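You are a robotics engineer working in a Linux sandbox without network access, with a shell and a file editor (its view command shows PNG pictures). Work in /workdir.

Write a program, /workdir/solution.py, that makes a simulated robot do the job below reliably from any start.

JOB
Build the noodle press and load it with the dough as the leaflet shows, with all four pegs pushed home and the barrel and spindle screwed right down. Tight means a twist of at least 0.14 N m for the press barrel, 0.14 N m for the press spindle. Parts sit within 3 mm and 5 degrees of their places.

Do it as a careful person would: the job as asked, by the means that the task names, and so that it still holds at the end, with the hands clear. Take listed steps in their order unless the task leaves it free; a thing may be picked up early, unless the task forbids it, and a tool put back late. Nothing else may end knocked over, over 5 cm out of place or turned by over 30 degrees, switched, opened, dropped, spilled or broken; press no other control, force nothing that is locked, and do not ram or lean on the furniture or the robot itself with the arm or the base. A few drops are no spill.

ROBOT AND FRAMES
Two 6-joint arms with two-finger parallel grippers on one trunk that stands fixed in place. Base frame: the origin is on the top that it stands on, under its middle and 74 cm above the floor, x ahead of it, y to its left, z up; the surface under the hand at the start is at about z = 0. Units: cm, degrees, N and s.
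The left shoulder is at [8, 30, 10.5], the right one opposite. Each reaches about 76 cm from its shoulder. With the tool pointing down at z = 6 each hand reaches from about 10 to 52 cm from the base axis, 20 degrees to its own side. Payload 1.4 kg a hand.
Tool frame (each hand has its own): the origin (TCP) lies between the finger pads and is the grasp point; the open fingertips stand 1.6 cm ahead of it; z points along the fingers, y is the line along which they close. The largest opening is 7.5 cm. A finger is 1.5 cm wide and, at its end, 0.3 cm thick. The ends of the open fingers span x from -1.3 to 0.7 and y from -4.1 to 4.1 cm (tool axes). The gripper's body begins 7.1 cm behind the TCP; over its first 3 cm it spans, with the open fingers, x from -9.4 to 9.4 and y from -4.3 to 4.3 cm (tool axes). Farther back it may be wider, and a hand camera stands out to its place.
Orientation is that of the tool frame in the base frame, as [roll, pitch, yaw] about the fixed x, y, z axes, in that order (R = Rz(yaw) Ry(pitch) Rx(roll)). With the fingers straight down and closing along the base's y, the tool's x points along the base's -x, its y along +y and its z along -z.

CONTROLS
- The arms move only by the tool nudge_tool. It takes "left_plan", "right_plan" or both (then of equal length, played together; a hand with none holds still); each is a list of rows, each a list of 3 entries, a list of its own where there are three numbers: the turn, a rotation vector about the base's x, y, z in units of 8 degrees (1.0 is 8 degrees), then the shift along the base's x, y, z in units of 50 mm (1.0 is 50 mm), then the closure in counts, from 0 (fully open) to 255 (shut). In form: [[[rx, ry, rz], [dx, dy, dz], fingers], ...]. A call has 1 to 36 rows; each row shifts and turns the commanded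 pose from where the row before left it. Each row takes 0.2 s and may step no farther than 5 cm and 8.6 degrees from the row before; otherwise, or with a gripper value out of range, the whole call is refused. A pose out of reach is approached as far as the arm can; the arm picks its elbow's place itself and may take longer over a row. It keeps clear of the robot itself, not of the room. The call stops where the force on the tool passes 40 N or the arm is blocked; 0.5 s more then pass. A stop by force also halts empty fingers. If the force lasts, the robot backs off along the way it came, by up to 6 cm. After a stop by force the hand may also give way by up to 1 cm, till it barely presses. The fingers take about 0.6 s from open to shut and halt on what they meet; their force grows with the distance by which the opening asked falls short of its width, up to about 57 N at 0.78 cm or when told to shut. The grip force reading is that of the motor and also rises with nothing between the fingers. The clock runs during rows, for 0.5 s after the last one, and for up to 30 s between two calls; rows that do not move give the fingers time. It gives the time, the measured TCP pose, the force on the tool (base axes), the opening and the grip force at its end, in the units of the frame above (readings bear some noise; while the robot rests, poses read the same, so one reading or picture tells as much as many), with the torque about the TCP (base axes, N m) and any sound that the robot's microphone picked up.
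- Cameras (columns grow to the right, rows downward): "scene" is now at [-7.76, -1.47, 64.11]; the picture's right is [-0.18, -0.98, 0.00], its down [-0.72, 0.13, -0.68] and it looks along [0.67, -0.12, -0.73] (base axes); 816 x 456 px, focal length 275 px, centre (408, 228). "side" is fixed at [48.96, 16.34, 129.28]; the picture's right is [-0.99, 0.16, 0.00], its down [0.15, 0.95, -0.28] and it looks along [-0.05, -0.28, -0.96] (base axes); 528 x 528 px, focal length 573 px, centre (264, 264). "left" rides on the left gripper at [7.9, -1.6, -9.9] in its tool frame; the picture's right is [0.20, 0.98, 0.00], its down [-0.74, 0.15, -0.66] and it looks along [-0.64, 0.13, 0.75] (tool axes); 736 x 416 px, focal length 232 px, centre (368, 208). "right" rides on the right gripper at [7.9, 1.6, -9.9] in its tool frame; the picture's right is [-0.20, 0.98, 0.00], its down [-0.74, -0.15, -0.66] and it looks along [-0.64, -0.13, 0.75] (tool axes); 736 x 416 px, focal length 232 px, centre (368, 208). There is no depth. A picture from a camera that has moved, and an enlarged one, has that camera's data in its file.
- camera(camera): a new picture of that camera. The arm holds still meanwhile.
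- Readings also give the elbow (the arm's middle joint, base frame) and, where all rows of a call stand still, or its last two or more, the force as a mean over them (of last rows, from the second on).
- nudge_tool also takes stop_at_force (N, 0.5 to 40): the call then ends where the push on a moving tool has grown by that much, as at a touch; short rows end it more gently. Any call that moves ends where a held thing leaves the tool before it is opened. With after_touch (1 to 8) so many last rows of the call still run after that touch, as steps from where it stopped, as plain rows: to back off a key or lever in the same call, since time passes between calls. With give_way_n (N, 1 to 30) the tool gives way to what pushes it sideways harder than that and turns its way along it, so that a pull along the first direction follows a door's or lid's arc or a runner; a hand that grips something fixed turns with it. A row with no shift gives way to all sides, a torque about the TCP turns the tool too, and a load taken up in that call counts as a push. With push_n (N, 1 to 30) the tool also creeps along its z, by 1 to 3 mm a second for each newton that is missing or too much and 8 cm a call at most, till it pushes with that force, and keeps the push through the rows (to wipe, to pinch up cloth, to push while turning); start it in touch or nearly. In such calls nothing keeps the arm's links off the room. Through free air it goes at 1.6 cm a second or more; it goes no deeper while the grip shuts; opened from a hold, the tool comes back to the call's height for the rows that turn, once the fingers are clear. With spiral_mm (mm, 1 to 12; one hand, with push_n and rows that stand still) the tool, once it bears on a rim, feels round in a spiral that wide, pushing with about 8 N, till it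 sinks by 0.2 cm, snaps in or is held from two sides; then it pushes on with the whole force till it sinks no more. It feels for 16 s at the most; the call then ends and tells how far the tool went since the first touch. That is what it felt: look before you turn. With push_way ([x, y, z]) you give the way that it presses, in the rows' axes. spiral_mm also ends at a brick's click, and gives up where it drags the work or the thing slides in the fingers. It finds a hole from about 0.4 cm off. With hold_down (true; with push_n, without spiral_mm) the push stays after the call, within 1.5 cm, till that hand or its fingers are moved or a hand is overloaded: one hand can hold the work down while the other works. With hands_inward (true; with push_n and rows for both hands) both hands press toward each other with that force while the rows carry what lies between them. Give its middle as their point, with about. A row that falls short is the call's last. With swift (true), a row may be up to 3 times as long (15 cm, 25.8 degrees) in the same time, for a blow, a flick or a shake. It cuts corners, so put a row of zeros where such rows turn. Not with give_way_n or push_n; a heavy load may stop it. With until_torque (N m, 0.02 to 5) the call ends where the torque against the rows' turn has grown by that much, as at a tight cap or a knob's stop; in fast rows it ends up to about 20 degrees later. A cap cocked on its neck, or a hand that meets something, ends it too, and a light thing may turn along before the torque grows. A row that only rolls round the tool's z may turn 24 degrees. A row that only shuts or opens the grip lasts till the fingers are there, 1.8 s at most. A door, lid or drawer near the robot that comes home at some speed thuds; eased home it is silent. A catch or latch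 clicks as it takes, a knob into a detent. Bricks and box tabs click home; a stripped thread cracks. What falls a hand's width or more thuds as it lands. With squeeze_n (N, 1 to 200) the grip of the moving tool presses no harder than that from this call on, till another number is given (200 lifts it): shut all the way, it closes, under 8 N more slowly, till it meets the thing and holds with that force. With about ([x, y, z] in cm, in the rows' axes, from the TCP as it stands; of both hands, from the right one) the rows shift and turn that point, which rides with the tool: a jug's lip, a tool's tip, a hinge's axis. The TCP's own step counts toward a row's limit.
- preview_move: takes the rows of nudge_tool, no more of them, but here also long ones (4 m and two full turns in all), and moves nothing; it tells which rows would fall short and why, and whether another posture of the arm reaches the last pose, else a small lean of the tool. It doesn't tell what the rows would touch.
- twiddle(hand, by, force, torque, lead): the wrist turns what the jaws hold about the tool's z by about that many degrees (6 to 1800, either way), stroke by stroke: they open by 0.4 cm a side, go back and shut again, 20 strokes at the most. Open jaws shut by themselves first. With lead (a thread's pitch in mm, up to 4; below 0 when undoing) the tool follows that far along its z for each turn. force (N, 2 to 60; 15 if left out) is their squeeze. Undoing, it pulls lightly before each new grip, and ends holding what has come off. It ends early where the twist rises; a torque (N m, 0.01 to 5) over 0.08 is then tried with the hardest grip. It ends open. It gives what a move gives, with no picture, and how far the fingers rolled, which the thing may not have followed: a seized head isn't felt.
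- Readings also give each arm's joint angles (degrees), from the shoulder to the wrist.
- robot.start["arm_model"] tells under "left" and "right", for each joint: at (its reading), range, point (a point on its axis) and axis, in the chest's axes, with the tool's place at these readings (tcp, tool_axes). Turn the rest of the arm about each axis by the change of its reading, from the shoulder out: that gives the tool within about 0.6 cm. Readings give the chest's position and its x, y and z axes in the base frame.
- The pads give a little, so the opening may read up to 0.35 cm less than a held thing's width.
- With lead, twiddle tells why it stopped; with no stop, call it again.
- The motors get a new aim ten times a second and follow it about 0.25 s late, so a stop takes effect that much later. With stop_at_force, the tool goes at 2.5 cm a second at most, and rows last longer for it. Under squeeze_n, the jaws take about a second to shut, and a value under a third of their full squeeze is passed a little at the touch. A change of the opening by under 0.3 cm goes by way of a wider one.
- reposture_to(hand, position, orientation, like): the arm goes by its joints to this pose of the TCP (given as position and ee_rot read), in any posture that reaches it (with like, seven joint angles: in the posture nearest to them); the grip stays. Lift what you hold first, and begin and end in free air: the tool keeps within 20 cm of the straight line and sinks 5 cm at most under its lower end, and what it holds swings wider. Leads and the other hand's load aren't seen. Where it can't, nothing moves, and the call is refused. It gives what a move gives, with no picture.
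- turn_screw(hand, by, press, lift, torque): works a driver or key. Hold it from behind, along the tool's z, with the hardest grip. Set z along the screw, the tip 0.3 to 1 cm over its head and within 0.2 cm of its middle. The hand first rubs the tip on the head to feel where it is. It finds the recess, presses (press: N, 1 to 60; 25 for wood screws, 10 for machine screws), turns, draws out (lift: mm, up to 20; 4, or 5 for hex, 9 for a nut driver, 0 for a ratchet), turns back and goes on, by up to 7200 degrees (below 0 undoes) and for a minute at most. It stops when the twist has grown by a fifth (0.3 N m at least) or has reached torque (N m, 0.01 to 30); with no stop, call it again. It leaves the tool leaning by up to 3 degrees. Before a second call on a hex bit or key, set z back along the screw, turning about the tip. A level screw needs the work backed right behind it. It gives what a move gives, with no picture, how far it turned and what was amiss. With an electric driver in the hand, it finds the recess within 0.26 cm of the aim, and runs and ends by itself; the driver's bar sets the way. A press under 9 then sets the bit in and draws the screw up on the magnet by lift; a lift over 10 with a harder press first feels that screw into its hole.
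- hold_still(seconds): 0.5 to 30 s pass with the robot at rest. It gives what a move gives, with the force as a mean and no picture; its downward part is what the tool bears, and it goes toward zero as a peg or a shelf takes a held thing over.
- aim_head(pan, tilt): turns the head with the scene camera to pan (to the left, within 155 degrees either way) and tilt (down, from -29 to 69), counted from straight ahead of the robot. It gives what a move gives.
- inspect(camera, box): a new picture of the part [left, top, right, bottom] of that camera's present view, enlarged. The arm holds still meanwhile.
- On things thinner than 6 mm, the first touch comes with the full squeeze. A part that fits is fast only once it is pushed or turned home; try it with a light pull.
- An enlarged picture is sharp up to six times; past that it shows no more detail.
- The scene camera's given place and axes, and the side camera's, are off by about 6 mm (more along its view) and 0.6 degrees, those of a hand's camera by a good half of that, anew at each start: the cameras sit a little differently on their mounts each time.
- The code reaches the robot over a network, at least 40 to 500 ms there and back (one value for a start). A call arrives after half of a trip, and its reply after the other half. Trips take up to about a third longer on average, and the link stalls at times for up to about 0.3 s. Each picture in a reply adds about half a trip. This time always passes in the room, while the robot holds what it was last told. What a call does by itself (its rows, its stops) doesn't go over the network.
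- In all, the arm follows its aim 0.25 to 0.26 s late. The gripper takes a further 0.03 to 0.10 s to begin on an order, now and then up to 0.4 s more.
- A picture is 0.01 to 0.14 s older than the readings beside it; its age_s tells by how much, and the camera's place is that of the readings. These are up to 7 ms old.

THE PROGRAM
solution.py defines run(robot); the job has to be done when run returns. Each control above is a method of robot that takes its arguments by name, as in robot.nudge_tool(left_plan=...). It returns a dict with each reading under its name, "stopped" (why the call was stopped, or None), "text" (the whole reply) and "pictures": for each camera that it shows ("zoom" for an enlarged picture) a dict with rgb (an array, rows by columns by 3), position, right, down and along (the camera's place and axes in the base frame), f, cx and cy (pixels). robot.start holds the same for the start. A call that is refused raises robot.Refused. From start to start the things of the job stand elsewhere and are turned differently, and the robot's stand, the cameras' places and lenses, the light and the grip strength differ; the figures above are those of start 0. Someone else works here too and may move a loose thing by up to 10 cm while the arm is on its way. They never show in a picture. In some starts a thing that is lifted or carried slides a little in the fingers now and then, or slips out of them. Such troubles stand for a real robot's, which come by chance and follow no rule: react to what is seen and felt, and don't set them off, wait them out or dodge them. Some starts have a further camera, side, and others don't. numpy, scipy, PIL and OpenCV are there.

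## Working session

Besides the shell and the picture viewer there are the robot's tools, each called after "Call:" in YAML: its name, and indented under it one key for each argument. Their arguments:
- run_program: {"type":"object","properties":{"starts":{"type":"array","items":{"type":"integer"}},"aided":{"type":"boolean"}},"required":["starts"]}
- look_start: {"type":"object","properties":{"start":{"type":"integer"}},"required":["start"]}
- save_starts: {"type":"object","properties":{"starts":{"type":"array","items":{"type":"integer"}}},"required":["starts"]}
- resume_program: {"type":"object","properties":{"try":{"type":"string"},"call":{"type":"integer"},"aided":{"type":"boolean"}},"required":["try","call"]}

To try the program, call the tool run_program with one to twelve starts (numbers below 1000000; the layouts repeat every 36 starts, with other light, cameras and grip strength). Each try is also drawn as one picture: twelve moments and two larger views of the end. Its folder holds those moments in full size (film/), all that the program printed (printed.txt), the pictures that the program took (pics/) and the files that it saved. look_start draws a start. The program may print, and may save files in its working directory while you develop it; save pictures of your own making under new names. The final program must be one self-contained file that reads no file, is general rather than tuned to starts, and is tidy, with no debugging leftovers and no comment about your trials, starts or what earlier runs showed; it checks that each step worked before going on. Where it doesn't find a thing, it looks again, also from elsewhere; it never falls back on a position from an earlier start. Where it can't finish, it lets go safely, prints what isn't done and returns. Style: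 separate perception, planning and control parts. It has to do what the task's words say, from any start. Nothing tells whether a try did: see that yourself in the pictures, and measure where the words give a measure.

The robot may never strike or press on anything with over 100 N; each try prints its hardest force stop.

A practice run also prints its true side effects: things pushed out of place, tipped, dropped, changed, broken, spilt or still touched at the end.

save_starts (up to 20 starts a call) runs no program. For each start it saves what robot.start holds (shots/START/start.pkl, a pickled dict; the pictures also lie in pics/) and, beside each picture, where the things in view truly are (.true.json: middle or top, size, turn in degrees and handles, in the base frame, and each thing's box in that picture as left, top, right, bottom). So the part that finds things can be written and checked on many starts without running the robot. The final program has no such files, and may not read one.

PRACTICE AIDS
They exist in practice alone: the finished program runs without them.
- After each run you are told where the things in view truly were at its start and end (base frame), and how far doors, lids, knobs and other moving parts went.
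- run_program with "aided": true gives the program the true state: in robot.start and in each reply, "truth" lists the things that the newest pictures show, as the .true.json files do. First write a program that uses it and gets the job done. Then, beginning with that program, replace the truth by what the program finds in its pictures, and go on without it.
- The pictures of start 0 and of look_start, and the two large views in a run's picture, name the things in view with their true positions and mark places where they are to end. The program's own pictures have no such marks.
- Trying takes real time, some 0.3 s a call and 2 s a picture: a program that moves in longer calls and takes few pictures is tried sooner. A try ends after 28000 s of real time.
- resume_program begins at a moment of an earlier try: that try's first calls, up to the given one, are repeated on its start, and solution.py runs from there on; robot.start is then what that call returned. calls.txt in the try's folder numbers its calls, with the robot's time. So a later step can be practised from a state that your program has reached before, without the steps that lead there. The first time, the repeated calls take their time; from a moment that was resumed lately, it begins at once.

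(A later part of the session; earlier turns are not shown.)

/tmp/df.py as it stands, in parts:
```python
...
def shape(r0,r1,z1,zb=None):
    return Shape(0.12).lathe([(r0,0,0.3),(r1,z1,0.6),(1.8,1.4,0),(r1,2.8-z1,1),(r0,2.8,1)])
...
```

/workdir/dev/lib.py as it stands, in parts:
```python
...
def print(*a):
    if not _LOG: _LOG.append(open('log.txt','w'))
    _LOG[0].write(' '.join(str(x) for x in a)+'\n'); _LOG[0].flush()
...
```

```bash
cd /workdir && cat dev/l.sh; sed -n 1,110p runs/050_start17/log.txt | cut -c1-220
```

```text
#!/bin/sh
# dev/l.sh RUN_START [from-regex] : log without the plain moves
sed -n "/${2:-STATE ready\\|RESUMED}/,\$p" /workdir/runs/$1/log.txt | grep -v "${3:-  mv \\|  route\\|shut}" | cut -c1-${4:-190}
#87 t187 RESUMED /workdir/runs/047_start17/st_s00.pkl 0.30
#87 t187  PLAN left post (49.23 28.38 0.59 y-71.9 t0.1) cost 1.2 grip 0 w1.6 tool tilt 60 head 18 put None cpu 0.0
#87 t187    route 4 cpu 0.2
#88 t192    mv l free (43.63 26.54 10.09 y-161.9 t120.5) miss [-0.04 -0.07 0.01 | -0.1 0.1 -0.3] F [0.2, -0.6, 0.5] M [0.02, 0.01, 0.07] op 3.43 
#89 t192   LOOK k0089 left True q mera=0.75 sure=0.78 tool [0.05 -0.12 -0.03 | -0.1 -0.1 -0.2] post[0.00 0.04 -0.02 | -0.1 -0.0 0.8]  cpu 0.1
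#90 t194    mv l free (45.76 27.29 8.48 y-160.9 t120.2) miss [-0.13 -0.02 -0.11 | -0.2 0.1 -0.3] F [-0.9, 0.0, -0.3] M [-0.02, 0.01, 0.03] op 3.43 
#91 t196    mv shake [0.04 0.06 -0.12 | -0.2 -0.1 0.1] off 0.14
#92 t198    mv l free (47.17 27.68 7.72 y-160.8 t120.1) miss [-0.08 -0.09 -0.03 | -0.0 -0.0 0.0] F [-0.3, -0.1, 0.1] M [-0.01, 0.01, 0.02] op 3.43 
#93 t199    shut left (200.0, 0.0) 1.56 55.80
#95 t204 MISHAP Mishap the part has left the tool send < follow < trace < slide < pick < make < take_for < fit_part < do_step < insist
#96 t205 STOPPED stopped in row 1 (left hand): the held thing left the tool; the commanded pose is now the measured one
#97 t206    mv l free (47.49 27.64 12.14 y-160.6 t119.5) miss [-0.22 -0.00 -0.29 | 0.1 0.3 -0.1] F [-0.2, 0.2, -1.1] M [0.04, -0.03, 0.01] op 0.00 
#98 t209    mv l free (28.34 44.15 34.37 y-150.0 t129.3) miss [-0.21 0.13 -0.32 | 0.3 0.3 0.2] F [1.1, -0.7, -0.8] M [-0.01, 0.0, 0.03] op 0.00 
#105 t209   REVIEW missing ['post'] cpu 0.3
#105 t209   FOUND [] cpu 2.1
#105 t209    route 3 cpu 0.1
#106 t218    mv l free (34.57 -0.53 9.37 y167.5 t115.4) miss [0.10 0.15 -0.11 | 0.1 0.4 0.1] F [0.5, 0.6, 0.8] M [0.01, -0.02, 0.0] op 3.39 
#107 t218   CHECK k0107 second post q sure=0.61 sure=0.07 col=0.14 NONE
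#108 t221    mv l free (34.66 -0.62 12.99 y167.0 t115.2) miss [0.05 -0.07 -0.10 | 0.0 -0.0 -0.0] F [-0.3, -0.3, -0.7] M [-0.03, -0.04, 0.01] op 3.39 
#109 t225    mv l free (28.25 43.83 34.74 y-149.9 t129.3) miss [-0.28 -0.20 0.06 | -0.0 0.1 -0.2] F [-0.3, 0.8, 0.9] M [-0.02, 0.0, 0.01] op 3.39 
#116 t225   REVIEW missing ['post'] cpu 0.3
#116 t225   FOUND [] cpu 1.9
#117 t234    mv r free (21.08 -55.99 16.78 y50.4 t170.2) miss [0.04 -0.05 -0.12 | 0.3 -0.1 0.4] F [0.1, 0.2, 0.4] M [0.0, 0.01, 0.0] op 7.45 
#118 t234   FOUND [] cpu 0.1
#119 t240    mv r free (9.60 -50.74 16.97 y170.3 t170.2) miss [-0.06 -0.12 0.01 | 0.3 0.3 0.3] F [0.6, -1.1, -1.3] M [-0.01, -0.01, 0.0] op 7.45 
#120 t240   FOUND [] cpu 0.2
#121 t243    mv r free (29.41 -41.93 33.94 y147.0 t132.4) miss [-0.20 0.06 -0.06 | 0.3 0.3 0.1] F [-0.8, -1.4, -0.9] M [0.02, 0.01, 0.0] op 7.45 
#122 t247    mv l free (25.73 37.11 16.64 y-90.3 t170.2) miss [-0.00 -0.02 -0.26 | -0.3 0.6 -0.2] F [-0.2, 0.1, 0.2] M [-0.01, 0.0, -0.04] op 7.49 
#123 t247   FOUND [] cpu 0.1
#124 t251    mv l free (28.77 44.02 34.85 y-149.4 t128.9) miss [0.24 -0.02 0.16 | -0.0 -0.4 0.1] F [1.0, 0.5, -0.1] M [0.02, 0.04, 0.02] op 7.49 
#125 t254    mv r free (20.76 -55.72 16.92 y120.3 t170.5) miss [-0.25 0.17 -0.06 | 0.4 0.4 0.2] F [-0.1, 0.8, 0.0] M [-0.03, 0.02, -0.02] op 7.45 
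#126 t254   FOUND [] cpu 0.4
#126 t254    route 3 cpu 0.8
#127 t262    mv r free (25.99 -23.11 17.00 y-90.1 t170.0) miss [0.25 -0.23 0.08 | -0.1 0.1 -0.1] F [-0.6, -0.7, 0.1] M [0.02, 0.01, -0.02] op 7.45 
#128 t262   FOUND [] cpu 0.7
#128 t262    route 3 cpu 0.4
#129 t270    mv r free (25.85 -37.30 16.99 y90.0 t169.6) miss [0.09 -0.20 0.07 | -0.4 -0.2 -0.0] F [0.6, 0.1, 0.8] M [0.01, 0.0, 0.02] op 7.45 
#130 t270   FOUND [] cpu 0.3
#131 t274    mv r free (9.64 -50.75 16.98 y30.2 t169.6) miss [-0.11 -0.19 0.02 | -0.0 0.4 0.1] F [-0.3, 1.8, -1.3] M [-0.03, -0.02, 0.03] op 7.45 
#132 t274   FOUND [] cpu 0.0
#132 t274    route 3 cpu 1.0
#134 t286    mv r free (21.13 -3.89 17.04 y-50.4 t169.5) miss [-0.03 0.17 0.09 | -0.0 0.5 -0.4] F [-0.3, -0.5, 0.0] M [0.02, 0.01, -0.02] op 7.45 
#135 t286   FOUND [] cpu 0.3
#135 t286    route 3 cpu 0.7
#136 t293    mv r free (46.00 -29.93 17.05 y179.9 t169.8) miss [0.01 0.10 0.09 | 0.0 -0.2 -0.1] F [-0.8, 0.4, -0.3] M [-0.02, -0.01, 0.0] op 7.45 
#137 t293   FOUND [] cpu 0.5
#138 t297    mv r free (29.56 -42.04 33.83 y146.8 t132.3) miss [-0.07 -0.06 -0.20 | 0.3 0.1 0.0] F [-0.4, 0.2, -0.3] M [-0.03, 0.01, 0.0] op 7.45 
#139 t300    mv l free (45.68 30.09 16.99 y-179.8 t170.4) miss [-0.26 0.08 0.09 | -0.3 0.4 0.2] F [-1.3, 0.4, -0.6] M [-0.05, -0.06, -0.03] op 7.49 
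#140 t300   FOUND [] cpu 0.8
#141 t306    mv l free (22.32 43.68 16.89 y-69.8 t169.7) miss [0.20 0.19 -0.01 | 0.4 -0.2 0.1] F [1.2, -0.1, 0.4] M [-0.03, 0.01, -0.06] op 7.49 
#142 t306   FOUND [] cpu 0.0
#143 t311    mv l free (16.37 11.44 16.59 y-170.4 t170.4) miss [-0.08 -0.35 -0.31 | 0.0 0.4 -0.4] F [-0.1, 0.4, -1.0] M [-0.02, -0.03, 0.0] op 7.49 
#144 t311   FOUND [] cpu 0.6
#145 t318    mv l free (21.19 4.04 16.82 y49.8 t169.8) miss [0.16 -0.02 -0.07 | -0.4 -0.2 -0.2] F [-0.3, 0.5, 0.8] M [0.05, 0.0, -0.02] op 7.49 
#146 t318   FOUND [] cpu 0.4
#147 t325    mv l free (28.44 44.16 34.82 y-149.6 t128.7) miss [-0.10 0.10 0.14 | 0.3 -0.5 0.0] F [0.5, 0.0, 0.7] M [0.02, 0.02, -0.04] op 7.49 
#148 t328    mv r free (36.67 -55.71 17.00 y140.2 t169.7) miss [0.06 -0.07 -0.00 | -0.5 0.1 0.1] F [-0.1, 0.8, -0.9] M [-0.01, -0.04, 0.0] op 7.45 
#149 t328   FOUND [] cpu 0.5
#149 t328    route 3 cpu 0.1
#150 t332    mv r free (25.70 -22.77 17.01 y130.2 t170.5) miss [-0.05 -0.03 0.06 | 0.1 0.6 0.1] F [1.1, -0.2, 0.7] M [-0.02, -0.01, -0.01] op 7.45 
#151 t332   FOUND [] cpu 0.6
#151 t332    route 4 cpu 0.7
#152 t338    mv r free (36.72 -4.19 16.83 y-139.9 t169.8) miss [0.01 0.14 -0.14 | 0.4 0.1 0.2] F [-0.5, -1.2, -1.3] M [-0.01, -0.01, -0.02] op 7.45 
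#153 t338   FOUND [] cpu 0.7
#153 t338 MISHAP Stuck the second post is not found move_to_seat < take_for < fit_part < do_step < insist
#154 t340    mv r free (36.69 -4.29 16.72 y-139.8 t169.9) miss [-0.10 -0.00 0.00 | -0.1 0.1 0.1] F [-0.2, -0.9, -0.2] M [-0.02, -0.02, -0.02] op 7.45 
#154 t340    route 3 cpu 0.1
#155 t345    mv r free (29.45 -41.68 33.92 y147.1 t132.3) miss [-0.18 0.30 -0.08 | 0.2 0.2 0.1] F [-0.5, -0.8, 0.7] M [0.02, -0.01, -0.03] op 7.45 
#162 t345   REVIEW missing ['post'] cpu 0.3
#162 t345   FOUND [] cpu 2.0
#162 t345    route 3 cpu 0.1
#163 t354    mv l free (34.47 -0.97 9.50 y167.4 t115.6) miss [0.04 -0.21 0.01 | 0.1 0.6 -0.2] F [0.0, 0.4, 1.7] M [0.02, 0.03, 0.01] op 3.43 
#164 t354   CHECK k0164 second post q sure=0.59 sure=0.06 col=0.14 NONE
#165 t356    mv l free (34.58 -0.85 12.97 y167.8 t115.4) miss [0.09 0.18 -0.26 | -0.2 -0.1 0.2] F [-0.9, 0.0, -0.4] M [-0.03, 0.03, 0.04] op 3.43 
#166 t361    mv l free (28.27 44.13 34.63 y-149.2 t129.2) miss [-0.24 0.07 -0.03 | -0.1 -0.2 0.2] F [0.2, -0.4, 0.0] M [0.0, -0.02, -0.01] op 3.43 
#173 t361   REVIEW missing ['post'] cpu 0.7
#173 t361   FOUND [] cpu 2.1
#174 t370    mv r free (20.72 -55.99 17.03 y49.7 t170.0) miss [-0.31 -0.05 0.12 | 0.2 0.2 -0.3] F [-0.7, -0.5, 0.5] M [-0.02, 0.01, 0.04] op 7.45 
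#175 t370   FOUND [] cpu 0.1
#176 t376    mv r free (9.68 -50.74 16.92 y170.1 t170.0) miss [0.09 -0.08 0.00 | 0.2 -0.0 0.1] F [0.6, 0.2, -0.2] M [0.01, 0.01, -0.03] op 7.45 
#177 t376   FOUND [] cpu 0.2
#178 t380    mv r free (29.49 -42.04 33.93 y146.8 t132.1) miss [-0.15 -0.07 -0.09 | 0.1 0.0 -0.1] F [-0.2, -0.2, -0.9] M [0.02, 0.0, -0.01] op 7.45 
#179 t383    mv l free (25.77 37.18 16.78 y-90.2 t170.3) miss [0.04 0.06 -0.12 | -0.3 0.4 -0.1] F [0.6, 0.7, 0.9] M [-0.01, 0.0, -0.02] op 7.49 
#180 t383   FOUND [] cpu 0.0
#181 t387    mv l free (28.57 44.24 34.96 y-149.3 t128.6) miss [0.06 0.18 0.30 | 0.2 -0.7 0.1] F [-0.2, -1.0, -1.4] M [0.04, 0.01, 0.03] op 7.49 
#182 t390    mv r free (20.87 -56.10 16.78 y120.2 t170.6) miss [-0.10 -0.17 -0.13 | 0.4 0.6 0.2] F [-1.0, 1.2, -1.2] M [0.0, 0.02, 0.0] op 7.45 
#183 t390   FOUND [] cpu 0.4
#183 t390    route 3 cpu 0.7
#184 t398    mv r free (25.85 -23.04 16.83 y-89.8 t169.9) miss [0.12 -0.16 -0.08 | 0.1 -0.0 0.2] F [0.6, 0.3, 1.3] M [0.02, -0.03, -0.01] op 7.45 
#185 t398   FOUND [] cpu 0.7
#185 t398    route 3 cpu 0.3
#186 t406    mv r free (25.81 -37.36 17.02 y89.9 t169.5) miss [0.07 -0.23 0.12 | -0.5 -0.2 -0.1] F [0.2, 0.2, 0.0] M [-0.01, -0.04, 0.02] op 7.45 
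#187 t406   FOUND [] cpu 0.4
#188 t410    mv r free (36.65 -55.52 17.16 y139.7 t169.7) miss [0.06 0.16 0.25 | 0.0 -0.5 -0.3] F [-1.4, 0.5, -0.2] M [-0.04, 0.02, 0.0] op 7.45 
#189 t410   FOUND [] cpu 0.5
#190 t416    mv r free (11.08 -59.41 16.77 y29.6 t170.0) miss [-0.19 0.10 -0.15 | 0.3 0.1 -0.5] F [0.3, 0.8, -1.1] M [0.0, 0.0, 0.0] op 7.45 
#191 t416   FOUND [] cpu 0.1
#191 t416    route 3 cpu 0.9
#193 t427    mv r free (21.05 -3.98 16.97 y-49.7 t170.0) miss [-0.01 0.08 0.05 | 0.0 -0.1 0.3] F [-0.4, -1.4, -0.3] M [0.03, 0.03, -0.03] op 7.45 
#194 t427   FOUND [] cpu 0.3
#194 t427    route 3 cpu 0.8
#195 t435    mv r free (46.08 -30.19 17.04 y179.9 t169.6) miss [0.13 -0.18 0.12 | 0.1 -0.4 -0.1] F [-0.9, -0.3, -1.5] M [0.02, -0.02, 0.02] op 7.45 
#196 t435   FOUND [] cpu 0.5
#197 t439    mv r free (29.67 -41.72 33.79 y146.9 t132.4) miss [0.03 0.24 -0.23 | 0.3 0.3 -0.0] F [0.4, 0.0, 1.2] M [0.02, 0.03, -0.03] op 7.45 
#198 t442    mv l free (45.85 29.87 17.11 y-179.8 t170.3) miss [-0.09 -0.12 0.21 | -0.4 0.3 0.2] F [-2.4, 0.2, -1.6] M [0.01, -0.02, 0.0] op 7.49 
#199 t442   FOUND [] cpu 0.8
#200 t448    mv l free (22.10 43.70 16.62 y-70.0 t170.3) miss [-0.01 0.23 -0.27 | -0.2 -0.0 0.0] F [0.5, -1.2, 0.1] M [-0.01, -0.01, 0.03] op 7.49 
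#201 t448   FOUND [] cpu 0.0
#202 t452    mv l free (16.55 11.70 16.84 y-170.0 t170.2) miss [0.10 -0.10 -0.06 | -0.4 0.1 -0.0] F [-1.3, 0.6, -0.2] M [-0.01, 0.02, 0.01] op 7.49 
#203 t452   FOUND [] cpu 0.7
```

View /workdir/runs/050_start17/film.png

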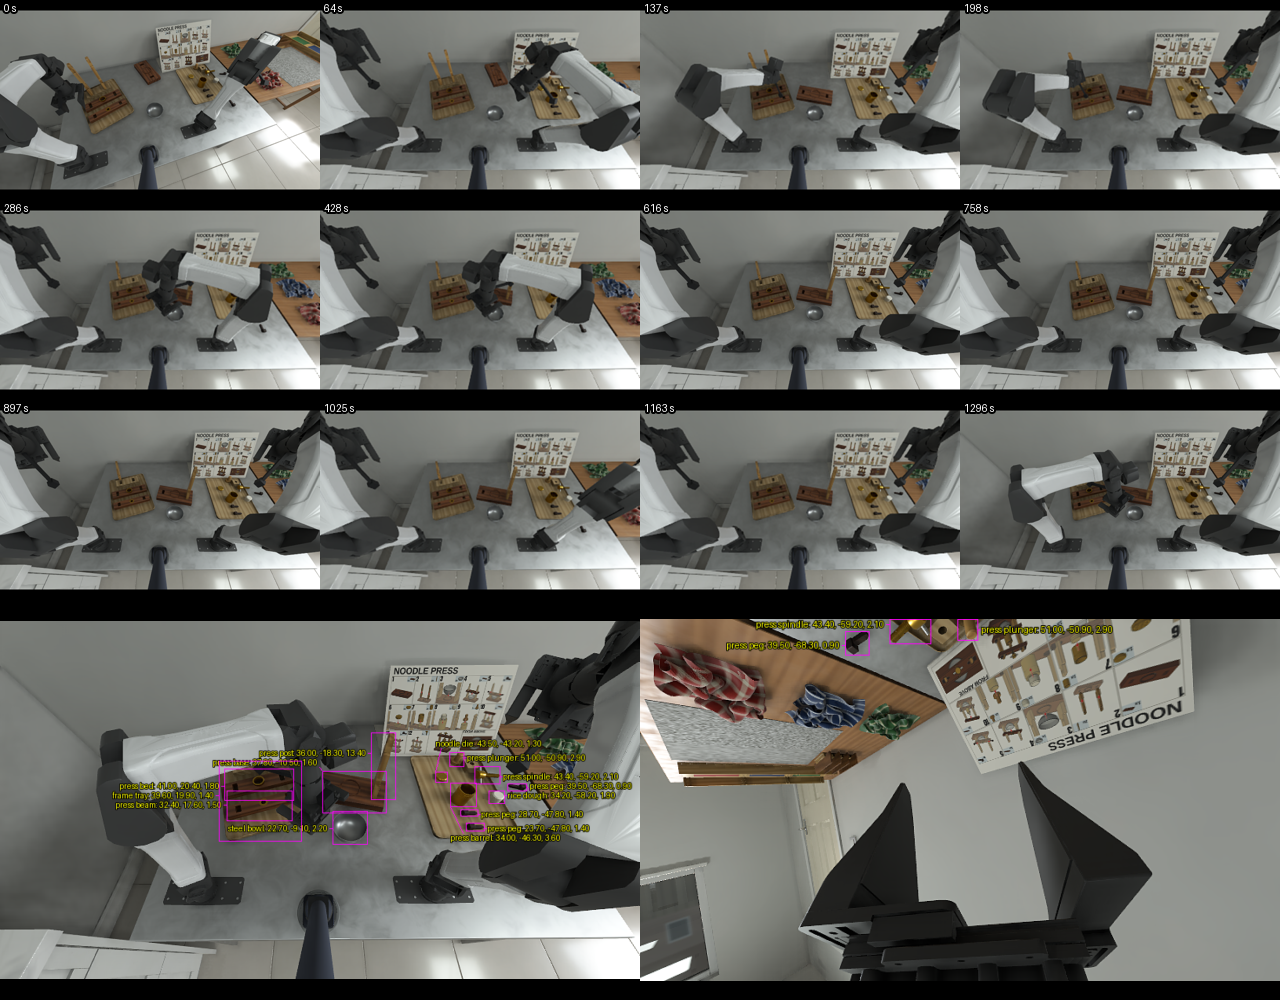

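```bash
cd /workdir && ls runs/050_start17 | head -30; python -c "
import cv2
im=cv2.imread('runs/050_start17/v0105.jpg'); print(im.shape)
cv2.imwrite('pics/a.jpg',cv2.resize(im,None,fx=1400/im.shape[1],fy=1400/im.shape[1],interpolation=cv2.INTER_AREA))"; cat src/32_finder.py
```

```text
calls.txt
film
film.png
k0089.jpg
k0107.jpg
k0164.jpg
k0221.jpg
k0277.jpg
k0334.jpg
k0391.jpg
k0448.jpg
k0504.jpg
log.txt
pics
printed.txt
solution.py
v0105.jpg
v0116.jpg
v0162.jpg
v0173.jpg
v0219.jpg
v0230.jpg
v0275.jpg
v0286.jpg
v0332.jpg
v0343.jpg
v0389.jpg
v0400.jpg
v0446.jpg
v0457.jpg
(1216, 2176, 3)


# ======================================================================
# Perception: finding things
# ======================================================================

# Mean and spread of log(red / green), log(green / blue) and log(green), against the grey of the table.
COLOURS = {'red wood': ((0.42, 0.33, -0.75), (0.075, 0.12, 0.65)),
           'pale wood': ((0.27, 0.50, -0.2), (0.055, 0.085, 0.6)),
           'tray wood': ((0.16, 0.29, -0.1), (0.04, 0.06, 0.5)),
           'dark wood': ((0.18, 0.09, -1.0), (0.07, 0.09, 0.4)),
           'brass': ((0.33, 1.25, -0.4), (0.16, 0.36, 0.9)),
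           'white': ((0.02, 0.05, 0.5), (0.05, 0.09, 0.35)),
           'steel': ((0.0, -0.01, -0.3), (0.04, 0.05, 0.8))}
SHADED_COLOURS = dict(COLOURS, white=((0.02, 0.05, 0.0), (0.1, 0.2, 0.8)))      # the table passes for this white
TABLE = np.array([(-6, -74), (68, 68)])


def grid(low, high, step):
    xs, ys = (np.arange(a, b + step / 2, step) for a, b in zip(low, high))
    return np.stack(np.meshgrid(xs, ys, [0.0]), -1).reshape(-1, 3)


class Colours:
    """How well each pixel of a view matches each material, from 0 to 1."""

    def __init__(self, view, colours):
        self.view, self.colours = view, colours
        self.logs = np.log(cv2.GaussianBlur(view.rgb, (0, 0), 0.8).astype(np.float32) + 4)
        table = grid((5, -55), (66, 55), 1.0)
        table = table[view.inside(view.project(table)) & (view.local(table)[:, 2] > 3)]
        table = table[~view.covered(table)]
        values = sample(self.logs, view.project(table)[None])[0] if len(table) > 200 else self.logs[::8, ::8]
        values = values.reshape(-1, 3)
        for tolerance in (0.3, 0.1):
            self.grey = np.median(values, 0) if tolerance < 0.2 else np.zeros(3)
            tint = np.ptp(values - self.grey, axis=1)
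            values = values[tint <= max(tolerance, np.percentile(tint, 5))]
        self.grey = np.median(values, 0)

    def match(self, colour, points):
        """The match at the pixels of points, given as an array of shape (rows, columns, 3)."""
        pixels = self.view.project(points)
        cells = np.clip(np.round(pixels), 0, self.view.size - 1).astype(int)
        red, green, blue = np.moveaxis(self.logs[cells[..., 1], cells[..., 0]] - self.grey, -1, 0)
        mean, width = self.colours[colour]
        off = sum(((value - m) / w) ** 2 for value, m, w in zip((red - green, green - blue, green), mean, width))
        return np.where(self.view.inside(pixels, 0), 1 / (1 + (off / 5) ** 3), 0.0)


def resting_spread(world, thing, move, turn):
    """How far a thing's pose may be off: it lies flat, unless it lies across a tray's rim."""
    corners = apply(thing.T, thing.shape.vertices())
    floors = world.floor_at(corners[corners[:, 2] < corners[:, 2].min() + 1.2])
    leans = thing.kind in KIT and (np.ptp(floors) > 0 or 4 < tilt_of(thing.T) < 170)
    tilt, rise = (5.0, 0.35) if leans else (0.15, 0.04)
    if thing.kind.period == 0 and abs(thing.T[2, 2]) > 0.9:
        turn = 0.01
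    return spread((tilt, tilt, turn), (move, move, rise))


def edge_on_spread(T, move):
    """How far a post may be off; as it is gripped edge-on, a picture then tells little of its distance and turn."""
    axes = np.kron(np.eye(2), T[:3, :3])
    return axes @ spread((0.15, 0.15, 0.3), (move, 0.04, 0.04)) @ axes.T


class Finder:
    """Finds things in a view by their colours and edges."""

    def __init__(self, view, world, colours=COLOURS):
        self.view, self.world, self.colours = view, world, Colours(view, colours)

    def guesses(self, kind, rest, area):
        """The few poses in an area at which a thing that rests so looks most likely."""
        view, size = self.view, np.ptp(apply(rest, kind.shape.vertices()), axis=0)
        step = float(np.clip(size[:2].min() / 8, 0.4, 0.7)) if kind in KIT else 1.0
        spots = grid(*area, step)
        leaflet = Obstacles([(LEAFLET, tray.T) for tray in self.world.all(FITTINGS_TRAY)])
        spots = spots[self.world.over_table(spots, 1.5) & (leaflet.gap(spots[:, None] + 3 * UP) > -0.8)]
        spots[:, 2] = self.world.floor_at(spots) * (kind in KIT)
        if kind.bulk < 12:
            spots = np.concatenate([spots] + [apply(T, grid((-11.5, -half), (11.5, half), step))
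                                              for T, half in self.world.ledges()])
        middles = spots + UP * size[2] / 2
        around = grid((-1, -1), (1, 1), 1) * size[:2].min() * 0.3
        likely = (self.colours.match(kind.colour, middles[:, None] + around).mean(1) > 0.15)
        spots = spots[likely & (view.local(middles)[:, 2] > 4)]
        spots = spots[~view.covered(spots + UP * size[2] / 2)]
        if kind.period == 0 and abs(rest[2, 2]) > 0.9:
            sight_lines = spots - view.eye
            poses = shift(spots) @ rot_z(np.arctan2(sight_lines[:, 1], sight_lines[:, 0]) / RAD) @ rest
        else:
            pace = min(15.0, 1.5 * step / (size[:2].max() / 2) / RAD)
            yaws = np.arange(0, kind.period if rest is ORIGIN else 360, pace) if kind in KIT else np.arange(-130, -50, pace)
            poses = (shift(spots)[:, None] @ rot_z(yaws) @ rest).reshape(-1, 4, 4)
        colour = np.concatenate([self.colours.match(kind.colour, apply(some, kind.core)).mean(1)
                                 for some in np.array_split(poses, len(poses) // 5000 + 1)])
        beside = spots[:, None] + UP * size[2] / 2 + 0.8 * kind.bulk * rot_z(np.arange(0, 360, 45))[:, :3, 0]
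        beside = self.colours.match(kind.colour, beside).mean(1).repeat(len(poses) // max(len(spots), 1))
        chosen = np.argsort((kind.bulk < 12) * 0.5 * beside - colour)[:12000]
        chosen = chosen[colour[chosen] > 0.3]
        poses, score = poses[chosen], np.sqrt(colour[chosen])
        eyes = (inverse(poses) @ np.r_[view.eye, 1])[:, :3]
        _, groups = np.unique(np.round(unit(eyes) * 4) @ [1, 10, 100], return_inverse=True)
        for group in np.unique(groups):
            members = np.flatnonzero(groups == group)
            points, tangents, weights = kind.shape.visible_edges(eyes[members].mean(0), 90)
            pixels = view.project(apply(poses[members], points))
            ahead = view.project(apply(poses[members], points + 0.1 * tangents))
            edges = view.edge_map(0.75 * step * view.pixels_per_cm(poses[members[0], :3, 3]))
            score[members] *= edges.at(pixels, ahead - pixels) @ weights / weights.sum()
        picks = []
        if kind is POST and rest is ORIGIN:
            picks = [tray.T @ slot for tray in self.world.all(FRAME_TRAY) for slot in RACK]
        while len(picks) < 2 + 2 * KIT.get(kind, 1) and len(score) and score.max() > 0.04:
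            picks.append(poses[score.argmax()])
            near = np.linalg.norm(poses[:, :3, 3] - picks[-1][:3, 3], axis=1) < 3 * step
            score[near & (np.sum(poses[:, :3, :3] * picks[-1][:3, :3], (1, 2)) > 2)] = 0
        return picks

    def rate(self, thing, others):
        """Lays a thing on the view's edges, and tells how well the view bears it out, from 0 to 1."""
        sight = Sight(self.view, thing.shape, thing, [(other.shape, other) for other in others])
        doubt = resting_spread(self.world, thing, 0.5, min(25, 150 / thing.kind.bulk))
        quality = locate([sight], thing, [doubt, doubt], (0.35, 0.15))
        if thing.kind is SPINDLE:
            quality = find_bar([sight], thing, 0.4)
        self.world.set_on_floor(thing, self.view.eye - thing.centre)
        return quality * self.looks_like(thing, sight)

    def looks_like(self, thing, sight):
        """Near 1 if enough of the thing is in sight and has its colour."""
        core = apply(thing.T, thing.kind.core)
        seen = self.view.inside(self.view.project(core)) & ~sight.hidden(core)
        if seen.mean() < 0.3:
            return 0.0
        colour = self.colours.match(thing.kind.colour, core[seen]).mean()
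        return float(min(1.0, 0.15 + 1.2 * colour) * min(1.0, 0.55 + 0.6 * seen.mean()))

    def shows(self, points, without=None):
        """Which points the view shows, for all that is known to stand in the way."""
        others = [(thing.shape, thing) for thing in self.world.things if thing is not without]
        hidden = Sight(self.view, None, None, others).hidden(points)
        return self.view.inside(self.view.project(points)) & (self.view.local(points)[:, 2] > 3) & ~hidden

    def review(self):
        """Forgets the parts that the view should show and doesn't, and follows those that have shifted."""
        for thing in list(self.world.things):
            if self.shows(apply(thing.T, thing.kind.core), thing).mean() > (0.6 if thing.kind in KIT else 0.2):
                seen = copy.copy(thing)
                if self.rate(seen, [other for other in self.world.things if other is not thing]) < 0.42:
                    if thing.kind in KIT:
                        self.world.things.remove(thing)
                elif length(seen.centre - thing.centre) > 0.5:
                    thing.T = seen.T

    def find_trays(self):
        """Finds both trays, and from them how high and how level the camera truly is."""
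        trays = [Thing(kind, T) for kind, ys in ((FRAME_TRAY, (5, 66)), (FITTINGS_TRAY, (-60, -5)))
                 for T in self.guesses(kind, ORIGIN, np.c_[(24, 50), ys])[:1]]
        for tray in trays:
            tray.cov = resting_spread(self.world, tray, 3, 8)
        self.view.camera.cov = spread(0.7, 0.7)
        qualities = fit([Sight(self.view, tray.shape, tray) for tray in trays], (1.2, 0.8, 0.5, 0.3, 0.15))
        self.view.camera.cov = None
        self.world.things += [Thing(tray.kind, tray.T) for tray, quality in zip(trays, qualities) if quality > 0.4]

    def find(self, wanted, area=TABLE):
        """Adds to the world what it finds of the wanted kinds, up to so many of each."""
        wanted, added = dict(wanted), []
        for lying, good in ((False, 0.54), (True, 0.6)):
            found = []
            for kind in (kind for kind, count in wanted.items() if count > 0):
                for rest in kind.rests[1:] if lying else kind.rests[:1]:
                    found += [self.world.new_thing(kind, T) for T in self.guesses(kind, rest, area)]
            rated = [(self.rate(thing, self.world.things), thing) for thing in found]
            for score, thing in sorted(rated, key=lambda pair: -pair[0] - 0.004 * pair[1].kind.bulk):
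                if score > good - 0.1 and wanted[thing.kind] > 0 and not self.clashes(thing):
                    if self.rate(thing, self.world.things) > good and not self.clashes(thing):
                        self.world.things.append(thing)
                        added.append(thing)
                        wanted[thing.kind] -= not self.world.doubts_about(thing)
        return added

    def clashes(self, thing):
        """Whether a thing would be off the table, inside another, or only another's picture."""
        core, eye = apply(thing.T, thing.kind.core), self.view.eye
        holders = [tray for tray in self.world.all(FITTINGS_TRAY)
                   if thing.kind is SPINDLE and thing.upright() and length(apply(tray.T, SOCKET) - thing.T[:3, 3]) < 1.5]
        for shape, T in self.world.bodies(holders):
            if np.mean(Obstacles([(shape, T)]).gap(core[:, None]) < -0.1) > (0.3 if shape is LEAFLET else 0.15):
                return True
        behind = eye + 2 * (core - eye)
        for other in self.world.things:
            if other.kind.colour == thing.kind.colour or (thing.kind is DIE and other.kind in (BED, BEAM, BASE)):
                back = inverse(other.T)
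                if other.shape.hides(apply(back, eye), apply(back, behind)).mean() > 0.6:
                    return True
        return False
```

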